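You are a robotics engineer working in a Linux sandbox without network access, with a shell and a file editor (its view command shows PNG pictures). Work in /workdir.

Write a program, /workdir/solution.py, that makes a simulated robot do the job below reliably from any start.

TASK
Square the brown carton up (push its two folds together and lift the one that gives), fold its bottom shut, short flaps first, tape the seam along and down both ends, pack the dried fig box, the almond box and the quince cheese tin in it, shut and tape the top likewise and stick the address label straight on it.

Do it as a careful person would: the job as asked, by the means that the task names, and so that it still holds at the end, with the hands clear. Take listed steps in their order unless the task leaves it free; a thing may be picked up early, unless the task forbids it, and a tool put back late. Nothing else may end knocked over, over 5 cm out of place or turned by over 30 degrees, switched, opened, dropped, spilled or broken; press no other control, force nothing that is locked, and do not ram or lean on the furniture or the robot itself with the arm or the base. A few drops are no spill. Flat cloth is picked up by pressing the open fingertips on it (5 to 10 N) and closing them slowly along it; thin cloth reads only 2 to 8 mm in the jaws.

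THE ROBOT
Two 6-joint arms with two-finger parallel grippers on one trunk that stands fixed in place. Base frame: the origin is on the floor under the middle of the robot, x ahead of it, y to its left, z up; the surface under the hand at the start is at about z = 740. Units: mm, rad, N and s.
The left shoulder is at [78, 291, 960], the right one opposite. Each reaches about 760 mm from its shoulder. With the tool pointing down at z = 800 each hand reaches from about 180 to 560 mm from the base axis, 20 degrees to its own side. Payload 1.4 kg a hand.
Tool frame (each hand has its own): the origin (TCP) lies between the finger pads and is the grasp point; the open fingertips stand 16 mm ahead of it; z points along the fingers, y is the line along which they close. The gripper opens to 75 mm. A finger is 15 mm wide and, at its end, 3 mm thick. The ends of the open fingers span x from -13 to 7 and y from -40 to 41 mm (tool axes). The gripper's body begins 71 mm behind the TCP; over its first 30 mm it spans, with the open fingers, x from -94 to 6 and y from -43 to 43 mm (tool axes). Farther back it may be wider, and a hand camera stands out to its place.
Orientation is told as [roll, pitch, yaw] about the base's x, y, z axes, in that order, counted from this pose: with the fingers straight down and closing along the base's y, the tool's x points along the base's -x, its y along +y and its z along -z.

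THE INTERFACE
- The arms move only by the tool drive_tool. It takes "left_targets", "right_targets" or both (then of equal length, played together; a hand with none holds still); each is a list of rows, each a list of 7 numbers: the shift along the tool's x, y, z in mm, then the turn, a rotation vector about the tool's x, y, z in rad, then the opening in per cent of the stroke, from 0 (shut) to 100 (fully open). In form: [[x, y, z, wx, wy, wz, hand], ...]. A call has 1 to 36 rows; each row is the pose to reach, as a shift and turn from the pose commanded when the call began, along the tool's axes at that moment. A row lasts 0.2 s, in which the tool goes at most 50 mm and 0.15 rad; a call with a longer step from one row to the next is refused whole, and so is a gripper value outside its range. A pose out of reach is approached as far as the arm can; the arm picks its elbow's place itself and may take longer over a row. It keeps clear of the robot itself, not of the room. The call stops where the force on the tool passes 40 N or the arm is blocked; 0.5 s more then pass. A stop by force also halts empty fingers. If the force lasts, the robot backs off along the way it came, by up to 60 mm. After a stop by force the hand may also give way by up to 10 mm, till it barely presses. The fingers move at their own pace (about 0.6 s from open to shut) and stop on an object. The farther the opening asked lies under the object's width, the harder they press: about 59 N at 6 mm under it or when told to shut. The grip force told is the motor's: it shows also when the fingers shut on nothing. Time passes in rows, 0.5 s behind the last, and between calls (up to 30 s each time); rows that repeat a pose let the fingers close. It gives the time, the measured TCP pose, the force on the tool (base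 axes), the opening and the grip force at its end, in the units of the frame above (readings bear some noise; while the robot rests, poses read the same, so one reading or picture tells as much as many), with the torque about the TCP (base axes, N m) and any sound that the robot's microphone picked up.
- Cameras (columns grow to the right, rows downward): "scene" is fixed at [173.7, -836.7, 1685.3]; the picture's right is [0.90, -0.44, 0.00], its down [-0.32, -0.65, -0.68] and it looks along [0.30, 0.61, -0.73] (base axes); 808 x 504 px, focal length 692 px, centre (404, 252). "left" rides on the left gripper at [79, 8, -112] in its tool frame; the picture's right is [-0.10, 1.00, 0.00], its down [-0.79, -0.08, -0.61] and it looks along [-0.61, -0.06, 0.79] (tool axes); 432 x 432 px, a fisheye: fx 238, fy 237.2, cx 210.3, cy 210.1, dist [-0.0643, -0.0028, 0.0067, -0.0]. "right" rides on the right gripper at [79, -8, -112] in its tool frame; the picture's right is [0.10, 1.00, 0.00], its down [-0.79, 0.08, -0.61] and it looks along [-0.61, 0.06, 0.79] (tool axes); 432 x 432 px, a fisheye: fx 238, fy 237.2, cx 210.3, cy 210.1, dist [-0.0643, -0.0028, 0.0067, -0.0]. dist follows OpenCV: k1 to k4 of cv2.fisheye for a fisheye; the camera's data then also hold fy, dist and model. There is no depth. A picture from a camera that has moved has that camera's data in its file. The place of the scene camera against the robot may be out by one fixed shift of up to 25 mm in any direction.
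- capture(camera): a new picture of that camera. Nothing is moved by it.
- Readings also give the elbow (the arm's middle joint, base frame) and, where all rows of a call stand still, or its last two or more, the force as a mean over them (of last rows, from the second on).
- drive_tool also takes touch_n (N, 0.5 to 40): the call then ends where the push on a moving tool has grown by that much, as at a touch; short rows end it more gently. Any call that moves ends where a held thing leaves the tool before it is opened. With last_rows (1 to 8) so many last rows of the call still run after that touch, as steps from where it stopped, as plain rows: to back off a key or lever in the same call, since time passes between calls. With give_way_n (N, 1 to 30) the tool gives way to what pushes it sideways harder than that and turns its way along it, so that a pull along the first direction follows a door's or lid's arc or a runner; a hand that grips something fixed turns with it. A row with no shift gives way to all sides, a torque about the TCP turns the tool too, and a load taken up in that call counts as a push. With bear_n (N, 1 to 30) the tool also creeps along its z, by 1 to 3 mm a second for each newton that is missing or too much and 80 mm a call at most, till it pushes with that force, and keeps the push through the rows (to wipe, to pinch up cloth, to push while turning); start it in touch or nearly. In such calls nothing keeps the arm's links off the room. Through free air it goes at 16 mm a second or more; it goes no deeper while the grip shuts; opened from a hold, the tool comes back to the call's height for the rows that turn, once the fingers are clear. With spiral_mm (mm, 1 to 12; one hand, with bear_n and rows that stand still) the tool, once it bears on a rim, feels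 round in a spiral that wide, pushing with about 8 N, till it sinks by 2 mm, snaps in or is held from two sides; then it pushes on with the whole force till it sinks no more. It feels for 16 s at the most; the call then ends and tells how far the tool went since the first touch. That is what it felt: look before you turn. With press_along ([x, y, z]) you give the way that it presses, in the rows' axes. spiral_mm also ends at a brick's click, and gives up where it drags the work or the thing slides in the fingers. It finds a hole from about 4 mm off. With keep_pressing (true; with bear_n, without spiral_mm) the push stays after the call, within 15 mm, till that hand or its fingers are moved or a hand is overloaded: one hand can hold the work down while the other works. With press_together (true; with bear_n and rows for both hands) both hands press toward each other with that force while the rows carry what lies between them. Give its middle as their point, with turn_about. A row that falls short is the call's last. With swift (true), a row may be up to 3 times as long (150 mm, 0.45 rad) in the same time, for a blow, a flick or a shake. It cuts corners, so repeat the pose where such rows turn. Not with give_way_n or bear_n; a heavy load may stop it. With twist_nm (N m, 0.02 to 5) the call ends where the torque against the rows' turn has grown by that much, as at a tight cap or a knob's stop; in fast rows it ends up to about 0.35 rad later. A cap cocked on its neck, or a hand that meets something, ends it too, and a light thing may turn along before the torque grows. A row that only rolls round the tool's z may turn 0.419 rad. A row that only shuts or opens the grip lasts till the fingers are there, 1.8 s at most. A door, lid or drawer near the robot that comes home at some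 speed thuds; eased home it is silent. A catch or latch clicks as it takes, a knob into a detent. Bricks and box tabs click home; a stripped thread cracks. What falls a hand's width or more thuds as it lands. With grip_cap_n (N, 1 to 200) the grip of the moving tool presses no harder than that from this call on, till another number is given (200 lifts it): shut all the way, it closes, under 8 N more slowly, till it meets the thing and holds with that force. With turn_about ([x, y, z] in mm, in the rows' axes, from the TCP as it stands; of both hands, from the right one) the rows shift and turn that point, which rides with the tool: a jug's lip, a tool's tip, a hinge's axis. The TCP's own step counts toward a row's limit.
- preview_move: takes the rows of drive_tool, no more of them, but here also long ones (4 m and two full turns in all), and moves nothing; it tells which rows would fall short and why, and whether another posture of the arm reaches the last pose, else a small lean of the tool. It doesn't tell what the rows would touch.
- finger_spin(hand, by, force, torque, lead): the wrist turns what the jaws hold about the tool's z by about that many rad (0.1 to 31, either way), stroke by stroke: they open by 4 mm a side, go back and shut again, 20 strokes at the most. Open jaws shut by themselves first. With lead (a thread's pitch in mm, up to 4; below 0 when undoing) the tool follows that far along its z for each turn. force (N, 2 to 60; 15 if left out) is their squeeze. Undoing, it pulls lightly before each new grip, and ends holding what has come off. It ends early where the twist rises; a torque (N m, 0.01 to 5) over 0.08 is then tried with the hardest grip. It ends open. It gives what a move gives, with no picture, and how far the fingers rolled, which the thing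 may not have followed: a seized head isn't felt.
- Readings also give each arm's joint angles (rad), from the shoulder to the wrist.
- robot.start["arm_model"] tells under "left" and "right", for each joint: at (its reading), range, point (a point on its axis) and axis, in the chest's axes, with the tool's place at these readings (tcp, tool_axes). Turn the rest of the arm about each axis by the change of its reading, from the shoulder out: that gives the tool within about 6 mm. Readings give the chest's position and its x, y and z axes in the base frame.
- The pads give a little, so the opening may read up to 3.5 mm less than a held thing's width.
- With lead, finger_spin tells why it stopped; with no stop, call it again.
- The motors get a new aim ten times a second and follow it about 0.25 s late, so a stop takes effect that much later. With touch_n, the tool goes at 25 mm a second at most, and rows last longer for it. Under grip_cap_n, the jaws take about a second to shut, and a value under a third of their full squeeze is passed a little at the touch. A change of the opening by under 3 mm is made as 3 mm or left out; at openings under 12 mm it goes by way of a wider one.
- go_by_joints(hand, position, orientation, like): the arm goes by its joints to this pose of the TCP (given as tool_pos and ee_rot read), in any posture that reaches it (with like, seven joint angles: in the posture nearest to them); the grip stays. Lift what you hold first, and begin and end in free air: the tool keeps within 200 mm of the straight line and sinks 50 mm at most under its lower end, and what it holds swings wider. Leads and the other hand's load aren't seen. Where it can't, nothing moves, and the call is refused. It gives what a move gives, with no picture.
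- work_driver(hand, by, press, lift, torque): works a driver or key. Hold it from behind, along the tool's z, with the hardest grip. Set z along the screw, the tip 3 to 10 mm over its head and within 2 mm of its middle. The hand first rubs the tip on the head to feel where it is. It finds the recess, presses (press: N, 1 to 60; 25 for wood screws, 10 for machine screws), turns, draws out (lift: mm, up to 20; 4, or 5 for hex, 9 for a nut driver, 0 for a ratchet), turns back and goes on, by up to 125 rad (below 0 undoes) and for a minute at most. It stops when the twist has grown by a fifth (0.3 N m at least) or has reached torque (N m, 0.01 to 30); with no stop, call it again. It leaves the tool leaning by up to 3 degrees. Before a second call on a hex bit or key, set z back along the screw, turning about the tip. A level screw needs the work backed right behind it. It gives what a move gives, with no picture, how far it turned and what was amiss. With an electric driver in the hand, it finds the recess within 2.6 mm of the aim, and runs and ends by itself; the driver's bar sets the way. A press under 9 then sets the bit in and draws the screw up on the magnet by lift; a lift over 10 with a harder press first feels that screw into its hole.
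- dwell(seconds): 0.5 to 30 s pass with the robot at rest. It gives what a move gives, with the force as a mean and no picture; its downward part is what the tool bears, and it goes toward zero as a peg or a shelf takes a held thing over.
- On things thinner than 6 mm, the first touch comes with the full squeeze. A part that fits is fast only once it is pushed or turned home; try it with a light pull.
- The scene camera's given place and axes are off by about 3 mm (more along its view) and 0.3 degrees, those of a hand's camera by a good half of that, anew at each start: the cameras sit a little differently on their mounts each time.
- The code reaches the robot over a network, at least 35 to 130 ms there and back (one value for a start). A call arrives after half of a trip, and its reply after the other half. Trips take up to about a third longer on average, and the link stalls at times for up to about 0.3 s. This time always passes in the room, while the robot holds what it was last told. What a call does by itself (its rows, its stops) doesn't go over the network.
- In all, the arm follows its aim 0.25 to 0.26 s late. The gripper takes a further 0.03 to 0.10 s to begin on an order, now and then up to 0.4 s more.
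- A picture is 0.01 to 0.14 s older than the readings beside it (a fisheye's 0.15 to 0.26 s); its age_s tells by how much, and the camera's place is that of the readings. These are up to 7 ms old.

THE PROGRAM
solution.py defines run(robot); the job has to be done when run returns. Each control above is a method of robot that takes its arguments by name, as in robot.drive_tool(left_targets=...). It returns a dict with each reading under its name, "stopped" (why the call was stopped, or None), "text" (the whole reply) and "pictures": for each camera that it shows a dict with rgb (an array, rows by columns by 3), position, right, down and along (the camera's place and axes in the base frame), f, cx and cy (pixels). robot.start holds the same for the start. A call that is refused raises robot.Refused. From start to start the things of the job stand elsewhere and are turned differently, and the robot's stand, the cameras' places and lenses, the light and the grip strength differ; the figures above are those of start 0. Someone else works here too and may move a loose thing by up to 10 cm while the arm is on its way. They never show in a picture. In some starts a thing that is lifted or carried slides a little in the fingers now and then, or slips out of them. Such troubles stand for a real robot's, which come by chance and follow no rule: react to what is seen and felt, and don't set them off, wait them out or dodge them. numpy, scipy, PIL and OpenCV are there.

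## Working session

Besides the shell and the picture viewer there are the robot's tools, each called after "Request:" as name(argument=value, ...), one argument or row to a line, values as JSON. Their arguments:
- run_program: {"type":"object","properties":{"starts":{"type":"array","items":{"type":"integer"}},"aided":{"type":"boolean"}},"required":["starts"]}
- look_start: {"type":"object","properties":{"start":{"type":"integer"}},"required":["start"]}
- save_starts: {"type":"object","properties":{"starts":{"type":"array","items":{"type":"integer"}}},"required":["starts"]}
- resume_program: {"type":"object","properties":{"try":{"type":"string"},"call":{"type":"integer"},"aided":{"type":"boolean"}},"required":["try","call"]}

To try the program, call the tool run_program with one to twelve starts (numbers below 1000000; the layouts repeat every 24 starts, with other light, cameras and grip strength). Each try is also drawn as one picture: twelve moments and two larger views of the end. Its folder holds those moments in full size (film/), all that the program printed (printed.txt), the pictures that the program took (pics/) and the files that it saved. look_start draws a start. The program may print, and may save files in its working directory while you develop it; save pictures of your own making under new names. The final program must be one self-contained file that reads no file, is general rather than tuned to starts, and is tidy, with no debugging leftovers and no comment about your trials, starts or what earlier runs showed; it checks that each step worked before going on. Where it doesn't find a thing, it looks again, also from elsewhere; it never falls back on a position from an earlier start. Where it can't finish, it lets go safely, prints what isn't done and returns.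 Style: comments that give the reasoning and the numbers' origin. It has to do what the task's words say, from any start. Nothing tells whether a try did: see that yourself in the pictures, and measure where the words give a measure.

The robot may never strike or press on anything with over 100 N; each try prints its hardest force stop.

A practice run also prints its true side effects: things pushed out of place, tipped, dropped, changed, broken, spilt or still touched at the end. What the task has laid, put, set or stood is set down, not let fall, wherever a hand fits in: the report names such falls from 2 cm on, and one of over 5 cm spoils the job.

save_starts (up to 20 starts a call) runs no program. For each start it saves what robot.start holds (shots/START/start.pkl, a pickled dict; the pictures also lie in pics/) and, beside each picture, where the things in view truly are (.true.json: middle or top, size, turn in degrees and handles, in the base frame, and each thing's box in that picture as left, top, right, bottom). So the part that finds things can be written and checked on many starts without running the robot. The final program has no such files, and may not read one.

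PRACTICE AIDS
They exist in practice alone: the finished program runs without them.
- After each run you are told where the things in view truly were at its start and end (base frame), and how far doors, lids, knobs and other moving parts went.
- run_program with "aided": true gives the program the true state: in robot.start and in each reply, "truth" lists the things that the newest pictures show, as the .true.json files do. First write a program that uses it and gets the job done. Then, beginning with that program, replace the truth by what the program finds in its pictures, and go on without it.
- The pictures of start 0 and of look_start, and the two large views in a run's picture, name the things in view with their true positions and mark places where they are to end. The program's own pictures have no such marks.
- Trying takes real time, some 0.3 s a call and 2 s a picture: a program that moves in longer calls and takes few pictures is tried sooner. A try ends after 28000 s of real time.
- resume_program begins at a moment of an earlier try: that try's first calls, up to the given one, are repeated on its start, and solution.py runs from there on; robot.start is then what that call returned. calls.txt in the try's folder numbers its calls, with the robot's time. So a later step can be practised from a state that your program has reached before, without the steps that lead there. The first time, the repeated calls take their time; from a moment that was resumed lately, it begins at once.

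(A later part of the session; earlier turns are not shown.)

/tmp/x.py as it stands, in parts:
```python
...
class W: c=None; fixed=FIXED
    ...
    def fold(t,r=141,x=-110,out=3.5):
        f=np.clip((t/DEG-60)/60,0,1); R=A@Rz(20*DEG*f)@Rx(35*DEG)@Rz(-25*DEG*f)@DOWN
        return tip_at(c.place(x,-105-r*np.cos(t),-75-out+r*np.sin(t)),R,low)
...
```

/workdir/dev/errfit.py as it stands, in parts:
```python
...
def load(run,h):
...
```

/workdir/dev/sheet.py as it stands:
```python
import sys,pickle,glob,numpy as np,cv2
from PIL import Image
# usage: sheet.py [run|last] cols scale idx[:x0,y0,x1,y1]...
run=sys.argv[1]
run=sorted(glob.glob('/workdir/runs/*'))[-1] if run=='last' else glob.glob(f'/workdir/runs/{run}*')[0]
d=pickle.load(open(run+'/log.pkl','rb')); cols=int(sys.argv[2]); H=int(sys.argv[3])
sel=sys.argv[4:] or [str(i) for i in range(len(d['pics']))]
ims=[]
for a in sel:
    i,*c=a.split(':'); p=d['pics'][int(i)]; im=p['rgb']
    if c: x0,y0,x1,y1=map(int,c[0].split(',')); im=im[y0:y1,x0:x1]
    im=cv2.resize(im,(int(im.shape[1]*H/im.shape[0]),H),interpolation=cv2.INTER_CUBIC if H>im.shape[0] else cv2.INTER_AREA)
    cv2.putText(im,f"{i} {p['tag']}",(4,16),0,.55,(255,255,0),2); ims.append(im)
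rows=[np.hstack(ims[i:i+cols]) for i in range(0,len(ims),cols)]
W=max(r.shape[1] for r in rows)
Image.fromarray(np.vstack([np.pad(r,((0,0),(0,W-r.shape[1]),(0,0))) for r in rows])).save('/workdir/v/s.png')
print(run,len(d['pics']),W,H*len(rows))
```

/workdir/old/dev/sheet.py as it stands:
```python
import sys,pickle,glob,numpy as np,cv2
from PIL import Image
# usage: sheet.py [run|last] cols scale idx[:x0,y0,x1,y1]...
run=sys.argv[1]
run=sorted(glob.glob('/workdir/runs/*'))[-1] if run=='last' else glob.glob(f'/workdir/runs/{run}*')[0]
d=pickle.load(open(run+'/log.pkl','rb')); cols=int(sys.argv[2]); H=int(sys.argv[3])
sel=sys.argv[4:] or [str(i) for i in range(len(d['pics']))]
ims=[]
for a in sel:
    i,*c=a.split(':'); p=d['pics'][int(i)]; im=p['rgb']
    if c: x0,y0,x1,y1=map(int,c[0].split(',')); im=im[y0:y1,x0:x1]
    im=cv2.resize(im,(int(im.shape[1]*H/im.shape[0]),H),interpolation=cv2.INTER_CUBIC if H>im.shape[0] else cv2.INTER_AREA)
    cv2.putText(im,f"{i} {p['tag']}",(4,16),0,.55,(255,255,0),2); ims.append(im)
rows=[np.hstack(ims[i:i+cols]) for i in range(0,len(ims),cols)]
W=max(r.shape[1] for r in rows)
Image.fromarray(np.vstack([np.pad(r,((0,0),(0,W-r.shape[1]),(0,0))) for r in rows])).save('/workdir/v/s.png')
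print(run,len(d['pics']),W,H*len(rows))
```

```bash
cd /workdir && dev/L 220 | head -120; ls runs/047_start6 runs/047_start6/pics
```

```text
   [0 left it] c=[436  14 871] yaw -8.4 skew 80 UP n0 l0 f-3 r1 LOW n1 l0 f0 r-0
crease right right 1 [14. 12.] [1, 0]
   [1 edge] c=[436  14 871] yaw -8.4 skew 80 UP n0 l0 f-3 r1 LOW n1 l? f0 r-0
creased  t=106 r spot [441. -22. 928.] err [-2.7 -0.5 -4. ] [-0.4  0.9 -0. ] F [0.5 0.  4.6] w 0.0
   [2 creased] c=[444  11 871] yaw -12.3 skew 87 UP n0 l0 f-6 r92 LOW n0 l? f2 r-0
   [3 free] c=[445  13 871] yaw -12.0 skew 85 UP n0 l0 f-6 r46 LOW n0 l? f2 r-0
overbend right right 0.54 [0.2792526803190927, -35]
   [4 over] c=[445  13 871] yaw -12.0 skew 85 UP n0 l0 f-6 r46 LOW n0 l? f2 r-0
down     t=118 r spot [394. -61. 888.] err [-2.   0.2 -2.5] [-0.1  0.3 -0.4] F [0.8 0.1 3.6] w 57.8
   [5 down] c=[448  13 871] yaw -13.3 skew 88 UP n0 l0 f-6 r129 LOW n0 l? f1 r-0
squeezed t=120 r spot [390. -73. 884.] err [-2.2  1.  -6.2] [0.3 0.8 0.1] F [3.1 3.5 1.2] w 30.8
   [6 squeezed] c=[444   8 871] yaw -12.1 skew 85 UP n0 l0 f-6 r150 LOW n0 l? f1 r-0
   [7 free] c=[441   9 871] yaw -12.6 skew 87 UP n0 l0 f-6 r100 LOW n0 l? f1 r-0
crease left left 1 [ 14. -12.] [1, 0]
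   [8 edge] c=[441   9 871] yaw -12.6 skew 87 UP n0 l0 f-6 r100 LOW n0 l0 f1 r?
creased  t=140 l spot [442.  45. 926.] err [-3.6  3.6 -6.1] [ 1.4  1.2 -0.3] F [0.8 0.3 4.6] w 0.0
   [9 creased] c=[441   9 871] yaw -12.5 skew 87 UP n0 l90 f-6 r79 LOW n0 l0 f1 r-0
   [10 free] c=[441   8 871] yaw -12.5 skew 88 UP n0 l46 f-6 r79 LOW n0 l0 f? r-0
overbend left left 0.94 [0.13962634015954636, -40]
   [11 over] c=[441   8 871] yaw -12.4 skew 88 UP n0 l46 f-6 r79 LOW n0 l? f1 r-0
down     t=152 l spot [418. 103. 887.] err [-2.6  0.4 -3.9] [1.  0.7 0. ] F [ 0.7 -1.   4.4] w 58.3
   [12 down] c=[441  11 871] yaw -12.9 skew 87 UP n-0 l50 f-6 r79 LOW n0 l0 f? r-0
squeezed t=155 l spot [423. 116. 893.] err [-0.4  0.9  2.9] [ 0.2 -0.1 -0.3] F [ 4.2 -3.3  4.7] w 47.1
   [13 squeezed] c=[446  17 877] yaw -11.2 skew 87 tilt 3 z[0.01 0.05 1.  ] UP n-0 l43 f-6 r79 LOW n0 l0 f? r-0
   [14 free] c=[446  14 871] yaw -9.9 skew 87 UP n-0 l34 f-6 r78 LOW n0 l? f? r-0
== mark shorts call 75 t=160
shift [(1, ['near', 1], 'left'), (0.26673322171470115, ['near', -1], 'right')]
   [15 flap] c=[446  14 871] yaw -9.9 skew 87 UP n-0 l35 f-6 r78 LOW n0 l0 f? r-0
   [16 shifted] c=[421 -48 871] yaw 10.3 skew 87 UP n-0 l35 f-6 r78 LOW n0 l0 f? r-0
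crease far right 1 [-26.   6.] [-1, -70]
   [17 edge] c=[421 -48 871] yaw 10.3 skew 87 UP n-0 l35 f-6 r78 LOW n0 l0 f1 r-0
creased  t=194 r spot [ 438. -124.  926.] err [ 1.8 -2.6 -1.3] [-0.9 -1.1 -0.2] F [-4.9 -0.4  3.9] w 0.0
   [18 creased] c=[422 -49 871] yaw 9.8 skew 87 UP n-0 l35 f-2 r94 LOW n0 l0 f3 r-0
   [19 free] c=[422 -49 871] yaw 9.9 skew 87 UP n-0 l35 f-2 r94 LOW n0 l0 f2 r-0
crease near right 1 [14. -6.] [1, 0]
   [20 edge] c=[422 -49 871] yaw 9.8 skew 87 UP n-0 l35 f-2 r94 LOW n0 l0 f? r-0
creased  t=208 r spot [431. -27. 991.] err [11.6 19.1 63.3] [ 7.3 -6.9  1.2] F [-5.4 -1.8 23.7] w 0.0
   [21 creased] c=[504 -13 868] yaw 7.4 skew 92 UP n4 l36 f-2 r79 LOW n-20 l2 f? r-1
   [22 free] c=[488 -15 871] yaw 7.6 skew 91 UP n1 l36 f-2 r79 LOW n-7 l2 f? r-1
== mark longs call 102 t=214
   [23 straddle] c=[488 -15 871] yaw 7.6 skew 91 UP n1 l36 f-2 r79 LOW n-7 l2 f? r-1
straddle t=224 l spot [450.  44. 877.] err [-33.5  24.3 -51.7] [ 7.7  9.  -0.3] F [ 0.4 -0.5  1.6] w 39.5
   [24 shut] c=[483  40 871] yaw 12.0 skew 87 UP n0 l46 f-2 r79 LOW n-7 l1 f? r-0
== mark shut call 108 t=224
runs/047_start6:
calls.txt
film
film.png
log.pkl
log.txt
pics
printed.txt
solution.py

runs/047_start6/pics:
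049_right.json
049_right.png
052_right.json
052_right.png
056_right.json
056_right.png
060_scene.json
060_scene.png
062_right.json
062_right.png
066_right.json
066_right.png
068_right.json
068_right.png
071_right.json
071_right.png
073_right.json
073_right.png
079_left.json
079_left.png
083_scene.json
083_scene.png
085_left.json
085_left.png
089_left.json
089_left.png
091_left.json
091_left.png
093_left.json
093_left.png
096_left.json
096_left.png
101_left.json
101_left.png
108_left.json
108_left.png
113_right.json
113_right.png
116_scene.json
116_scene.png
118_right.json
118_right.png
121_right.json
121_right.png
125_scene.json
125_scene.png
127_right.json
127_right.png
131_left.json
131_left.png
135_left.json
135_left.png
```

```bash
cd /workdir && python3 dev/sheet.py last 3 400 4 5 6 11 12 13
```

```text
/workdir/runs/047_start6 25 1200 800
```

View /workdir/v/s.png

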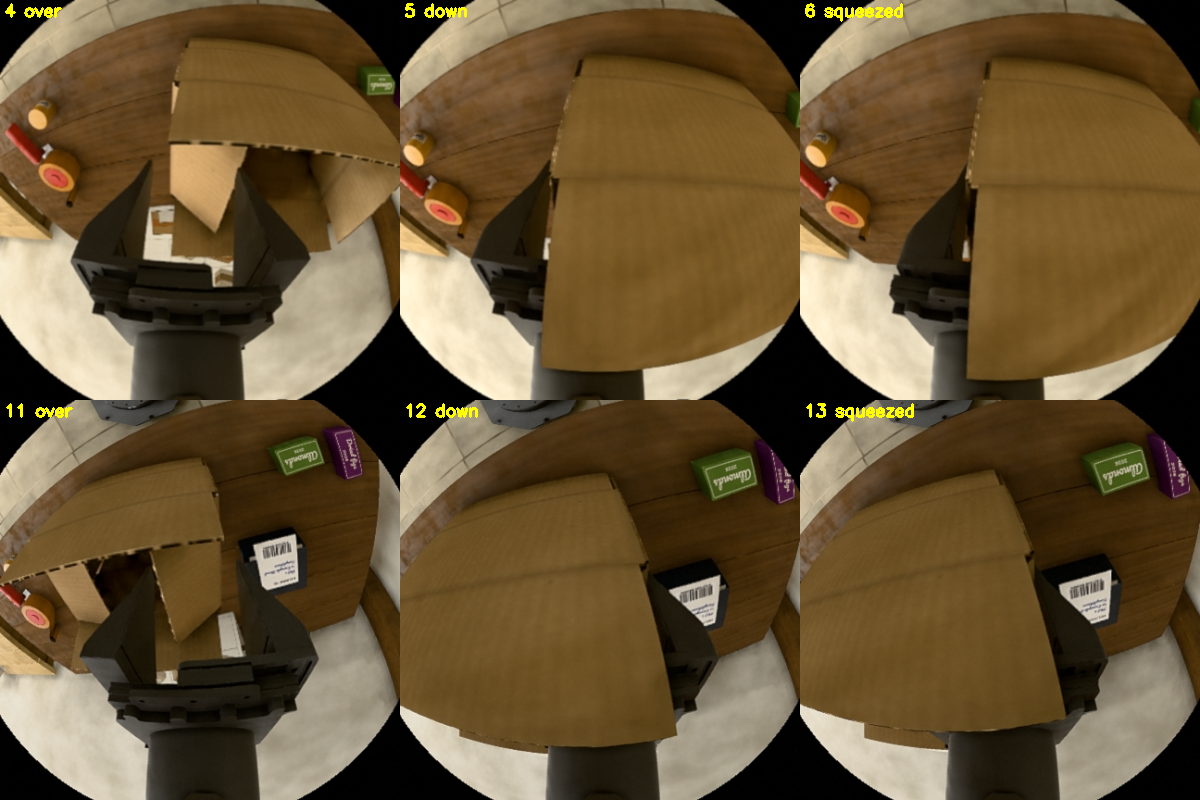

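```bash
cd /workdir
python3 - <<'E'
import pickle,glob
for r in ('033','034','035','036','037','038','039','047'):
    d=pickle.load(open(glob.glob(f'/workdir/runs/{r}*')[0]+'/log.pkl','rb'))
    t={l['n']:l['r'].get('time') for l in d['log']}
    print('run',r)
    for p in d['pics']:
        T=p['truth']
        if not T: continue
        T={x['name']:x for x in (T.get('things',T) if isinstance(T,dict) else T)}
        s=' '.join(f"{k.split()[2][0]}{k.split()[3][0]}={v['now']:.0f}" for k,v in sorted(T.items()) if 'carton' in k and 'now' in v and ('bottom' in k or 'left wall' in k or 'right wall' in k))
        print('  ',p.get('n'),t.get(p.get('n')) or t.get((p.get('n') or 0)-1),p['tag'],s)
E
```

```text
run 033
   95 175.7 30 bb=11 fb=8 lb=73 lw=89 rb=80 rw=89
   98 178.8 60 bb=12 fb=7 lb=73 lw=89 rb=80 rw=89
   101 184.0 90 bb=12 fb=6 lb=73 lw=89 rb=80 rw=89
   103 186.7 90 bb=6 fb=5 lb=73 lw=89 rb=80 rw=89
   105 190.6 one open bb=8 fb=5 lb=73 lw=89 rb=80 rw=89
   110 199.1 60 bb=2 fb=1 lb=72 lw=88 rb=80 rw=88
   113 202.2 90 bb=2 fb=1 lb=73 lw=88 rb=80 rw=88
   116 206.8 held bb=1 fb=1 lb=107 lw=88 rb=80 rw=88
   117 None shut bb=1 fb=1 lb=107 lw=88 rb=80 rw=88
run 034
   41 101.2 35 bb=0 fb=0 lb=11 lw=101 rb=1 rw=101
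   45 105.7 90 bb=-4 fb=0 lb=12 lw=119 rb=1 rw=119
   49 110.2 150 bb=-4 fb=0 lb=11 lw=122 rb=1 rw=122
   51 111.4 150 bb=-4 fb=0 lb=11 lw=122 rb=1 rw=122
   53 132.2 dwelt bb=-4 fb=0 lb=11 lw=122 rb=1 rw=122
   55 136.1 free bb=0 fb=0 lb=2 lw=121 rb=1 rw=121
   61 145.0 handed bb=-3 fb=-0 lb=-4 lw=84 rb=1 rw=84
   67 152.6 35 bb=-3 fb=-1 lb=-4 lw=87 rb=-0 rw=87
   71 157.4 90 bb=-3 fb=-1 lb=-4 lw=87 rb=-0 rw=87
   75 161.9 150 bb=-3 fb=-2 lb=-4 lw=87 rb=-6 rw=87
   77 163.4 150 bb=-3 fb=-2 lb=-4 lw=87 rb=-7 rw=87
   79 166.3 up bb=-3 fb=-2 lb=-4 lw=87 rb=1 rw=87
   81 169.7 again bb=-3 fb=-2 lb=-4 lw=86 rb=-4 rw=86
   83 172.5 up bb=-3 fb=-2 lb=-4 lw=86 rb=1 rw=86
   85 175.9 again bb=-3 fb=-2 lb=-4 lw=86 rb=-4 rw=86
   87 178.8 up bb=-3 fb=-2 lb=-4 lw=86 rb=2 rw=86
   89 182.2 again bb=-3 fb=-2 lb=-4 lw=86 rb=-5 rw=86
   91 186.0 free bb=-3 fb=-2 lb=-4 lw=86 rb=1 rw=86
   96 197.7 swung bb=-3 fb=-0 lb=-2 lw=76 rb=1 rw=76
   98 218.5 later bb=-3 fb=-0 lb=-2 lw=76 rb=1 rw=76
run 035
   41 101.0 35 bb=1 fb=-3 lb=32 lw=80 rb=1 rw=80
   44 104.0 70 bb=1 fb=-2 lb=67 lw=86 rb=1 rw=86
   46 105.2 70 bb=1 fb=-2 lb=67 lw=86 rb=1 rw=86
   48 107.9 free bb=1 fb=-2 lb=35 lw=87 rb=1 rw=87
   52 112.2 35 bb=1 fb=-2 lb=38 lw=87 rb=1 rw=87
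   56 116.8 90 bb=1 fb=-2 lb=88 lw=88 rb=1 rw=87
   60 121.3 150 bb=1 fb=-2 lb=145 lw=87 rb=1 rw=87
   62 122.5 150 bb=1 fb=-2 lb=145 lw=87 rb=1 rw=87
   64 143.3 dwelt bb=1 fb=-2 lb=147 lw=87 rb=1 rw=87
   66 146.7 free bb=1 fb=-2 lb=92 lw=87 rb=1 rw=87
   72 155.0 handed bb=-3 fb=-1 lb=92 lw=87 rb=1 rw=87
   78 162.4 35 bb=-3 fb=-1 lb=89 lw=92 rb=13 rw=92
   82 167.0 90 bb=-3 fb=-1 lb=89 lw=92 rb=97 rw=92
   86 171.5 150 bb=-3 fb=-1 lb=89 lw=87 rb=155 rw=87
   88 172.7 150 bb=-3 fb=-1 lb=89 lw=87 rb=156 rw=87
   90 175.0 up bb=-3 fb=-1 lb=89 lw=87 rb=93 rw=87
   92 178.1 again bb=-3 fb=-1 lb=89 lw=87 rb=158 rw=87
   94 180.5 up bb=-3 fb=-1 lb=89 lw=87 rb=94 rw=87
   96 183.5 again bb=-3 fb=-1 lb=89 lw=87 rb=158 rw=87
   98 186.1 up bb=-3 fb=-1 lb=89 lw=87 rb=94 rw=87
   100 189.1 again bb=-3 fb=-1 lb=89 lw=87 rb=158 rw=87
   102 192.3 free bb=-3 fb=-1 lb=89 lw=87 rb=95 rw=87
   107 204.0 swung bb=-3 fb=-0 lb=89 lw=87 rb=94 rw=87
   109 224.8 later bb=-3 fb=-0 lb=89 lw=87 rb=94 rw=87
run 036
   116 241.1 30 bb=17 fb=14 lb=89 lw=87 rb=94 rw=87
   119 243.7 60 bb=38 fb=1 lb=89 lw=87 rb=94 rw=87
   122 246.9 90 bb=38 fb=1 lb=89 lw=87 rb=94 rw=87
   124 248.1 90 bb=38 fb=1 lb=89 lw=87 rb=94 rw=87
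   126 250.9 one open bb=36 fb=1 lb=89 lw=87 rb=94 rw=87
   131 259.1 60 bb=58 fb=1 lb=89 lw=87 rb=94 rw=87
   134 262.1 90 bb=84 fb=1 lb=89 lw=87 rb=94 rw=87
   137 266.2 held bb=90 fb=1 lb=91 lw=87 rb=94 rw=87
   138 None shut bb=90 fb=1 lb=91 lw=87 rb=94 rw=87
run 037
   116 238.8 30 bb=0 fb=1 lb=89 lw=87 rb=94 rw=87
   119 241.7 60 bb=0 fb=6 lb=89 lw=87 rb=93 rw=87
   122 244.5 90 bb=17 fb=1 lb=89 lw=87 rb=93 rw=87
   124 247.9 pre bb=3 fb=1 lb=89 lw=87 rb=93 rw=87
   131 255.9 30 bb=3 fb=6 lb=89 lw=87 rb=93 rw=87
   134 258.7 60 bb=6 fb=6 lb=89 lw=87 rb=93 rw=87
   137 261.4 90 bb=12 fb=15 lb=89 lw=87 rb=93 rw=87
   139 264.9 pre bb=3 fb=3 lb=89 lw=87 rb=93 rw=87
   143 269.8 60 bb=3 fb=29 lb=89 lw=89 rb=93 rw=89
   146 272.8 90 bb=3 fb=71 lb=89 lw=89 rb=93 rw=89
   148 274.0 90 bb=3 fb=79 lb=89 lw=89 rb=93 rw=89
   152 281.0 60 bb=3 fb=84 lb=89 lw=89 rb=93 rw=89
   155 284.0 90 bb=3 fb=89 lb=90 lw=89 rb=93 rw=89
   158 289.1 held bb=3 fb=91 lb=95 lw=89 rb=93 rw=89
   159 None shut bb=3 fb=91 lb=95 lw=89 rb=93 rw=89
run 038
   118 239.4 30 bb=3 fb=6 lb=89 lw=87 rb=94 rw=87
   121 242.1 60 bb=5 fb=6 lb=89 lw=87 rb=94 rw=87
   124 244.3 90 bb=7 fb=6 lb=89 lw=87 rb=94 rw=87
   129 252.1 90 bb=5 fb=5 lb=89 lw=87 rb=93 rw=87
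   132 256.9 twist bb=38 fb=20 lb=89 lw=92 rb=93 rw=92
   134 259.7 twist bb=40 fb=35 lb=89 lw=87 rb=93 rw=87
   138 265.0 pre bb=20 fb=17 lb=89 lw=87 rb=93 rw=87
   145 275.7 90 bb=88 fb=19 lb=90 lw=87 rb=93 rw=87
   148 280.5 held bb=90 fb=16 lb=91 lw=87 rb=93 rw=87
   149 None shut bb=90 fb=16 lb=91 lw=87 rb=93 rw=87
run 039
   114 235.2 22 bb=13 fb=-0 lb=89 lw=87 rb=94 rw=87
   116 237.4 45 bb=48 fb=-0 lb=89 lw=87 rb=94 rw=87
   118 239.6 68 bb=75 fb=-0 lb=89 lw=87 rb=94 rw=87
   120 242.0 91 bb=90 fb=-0 lb=90 lw=87 rb=94 rw=87
   122 244.9 free bb=47 fb=-0 lb=90 lw=87 rb=94 rw=87
   128 255.8 22 bb=47 fb=16 lb=90 lw=87 rb=94 rw=87
   130 257.9 45 bb=47 fb=53 lb=90 lw=87 rb=94 rw=87
   132 260.1 68 bb=47 fb=78 lb=90 lw=87 rb=94 rw=87
   134 262.5 91 bb=47 fb=90 lb=90 lw=87 rb=94 rw=87
   136 265.6 free bb=47 fb=48 lb=90 lw=87 rb=94 rw=87
   141 275.4 half bb=77 fb=79 lb=90 lw=87 rb=94 rw=87
   143 277.6 shut bb=90 fb=90 lb=90 lw=87 rb=94 rw=87
   144 None shut bb=90 fb=90 lb=90 lw=87 rb=94 rw=87
run 047
   38 94.4 left it bb=-3 fb=0 lb=0 lw=80 rb=1 rw=80
   41 98.2 edge bb=-3 fb=0 lb=0 lw=80 rb=1 rw=80
   44 106.3 creased bb=-6 fb=0 lb=0 lw=87 rb=92 rw=87
   46 108.9 free bb=-6 fb=0 lb=0 lw=85 rb=46 rw=85
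   49 114.2 over bb=-6 fb=0 lb=0 lw=85 rb=46 rw=85
   51 118.2 down bb=-6 fb=0 lb=0 lw=88 rb=129 rw=88
   53 120.5 squeezed bb=-6 fb=0 lb=0 lw=85 rb=150 rw=85
   55 122.7 free bb=-6 fb=0 lb=0 lw=87 rb=100 rw=87
   60 131.5 edge bb=-6 fb=0 lb=0 lw=87 rb=100 rw=87
   63 140.1 creased bb=-6 fb=0 lb=90 lw=88 rb=79 rw=88
   65 142.7 free bb=-6 fb=0 lb=46 lw=87 rb=79 rw=88
   68 148.3 over bb=-6 fb=0 lb=46 lw=87 rb=79 rw=88
   70 152.2 down bb=-6 fb=-0 lb=50 lw=87 rb=79 rw=87
   72 154.6 squeezed bb=-6 fb=-0 lb=43 lw=87 rb=79 rw=87
   74 156.8 free bb=-6 fb=-0 lb=34 lw=87 rb=78 rw=87
   78 165.3 flap bb=-6 fb=-0 lb=35 lw=87 rb=78 rw=87
   84 176.1 shifted bb=-6 fb=-0 lb=35 lw=87 rb=78 rw=87
   88 184.6 edge bb=-6 fb=-0 lb=35 lw=87 rb=78 rw=87
   91 193.7 creased bb=-2 fb=-0 lb=35 lw=87 rb=94 rw=87
   93 196.5 free bb=-2 fb=-0 lb=35 lw=87 rb=94 rw=87
   96 199.5 edge bb=-2 fb=-0 lb=35 lw=87 rb=94 rw=87
   99 208.5 creased bb=-2 fb=4 lb=36 lw=92 rb=79 rw=92
   101 211.3 free bb=-2 fb=1 lb=36 lw=91 rb=79 rw=91
   105 219.2 straddle bb=-2 fb=1 lb=36 lw=91 rb=79 rw=91
   108 224.1 shut bb=-2 fb=0 lb=46 lw=87 rb=79 rw=87
```

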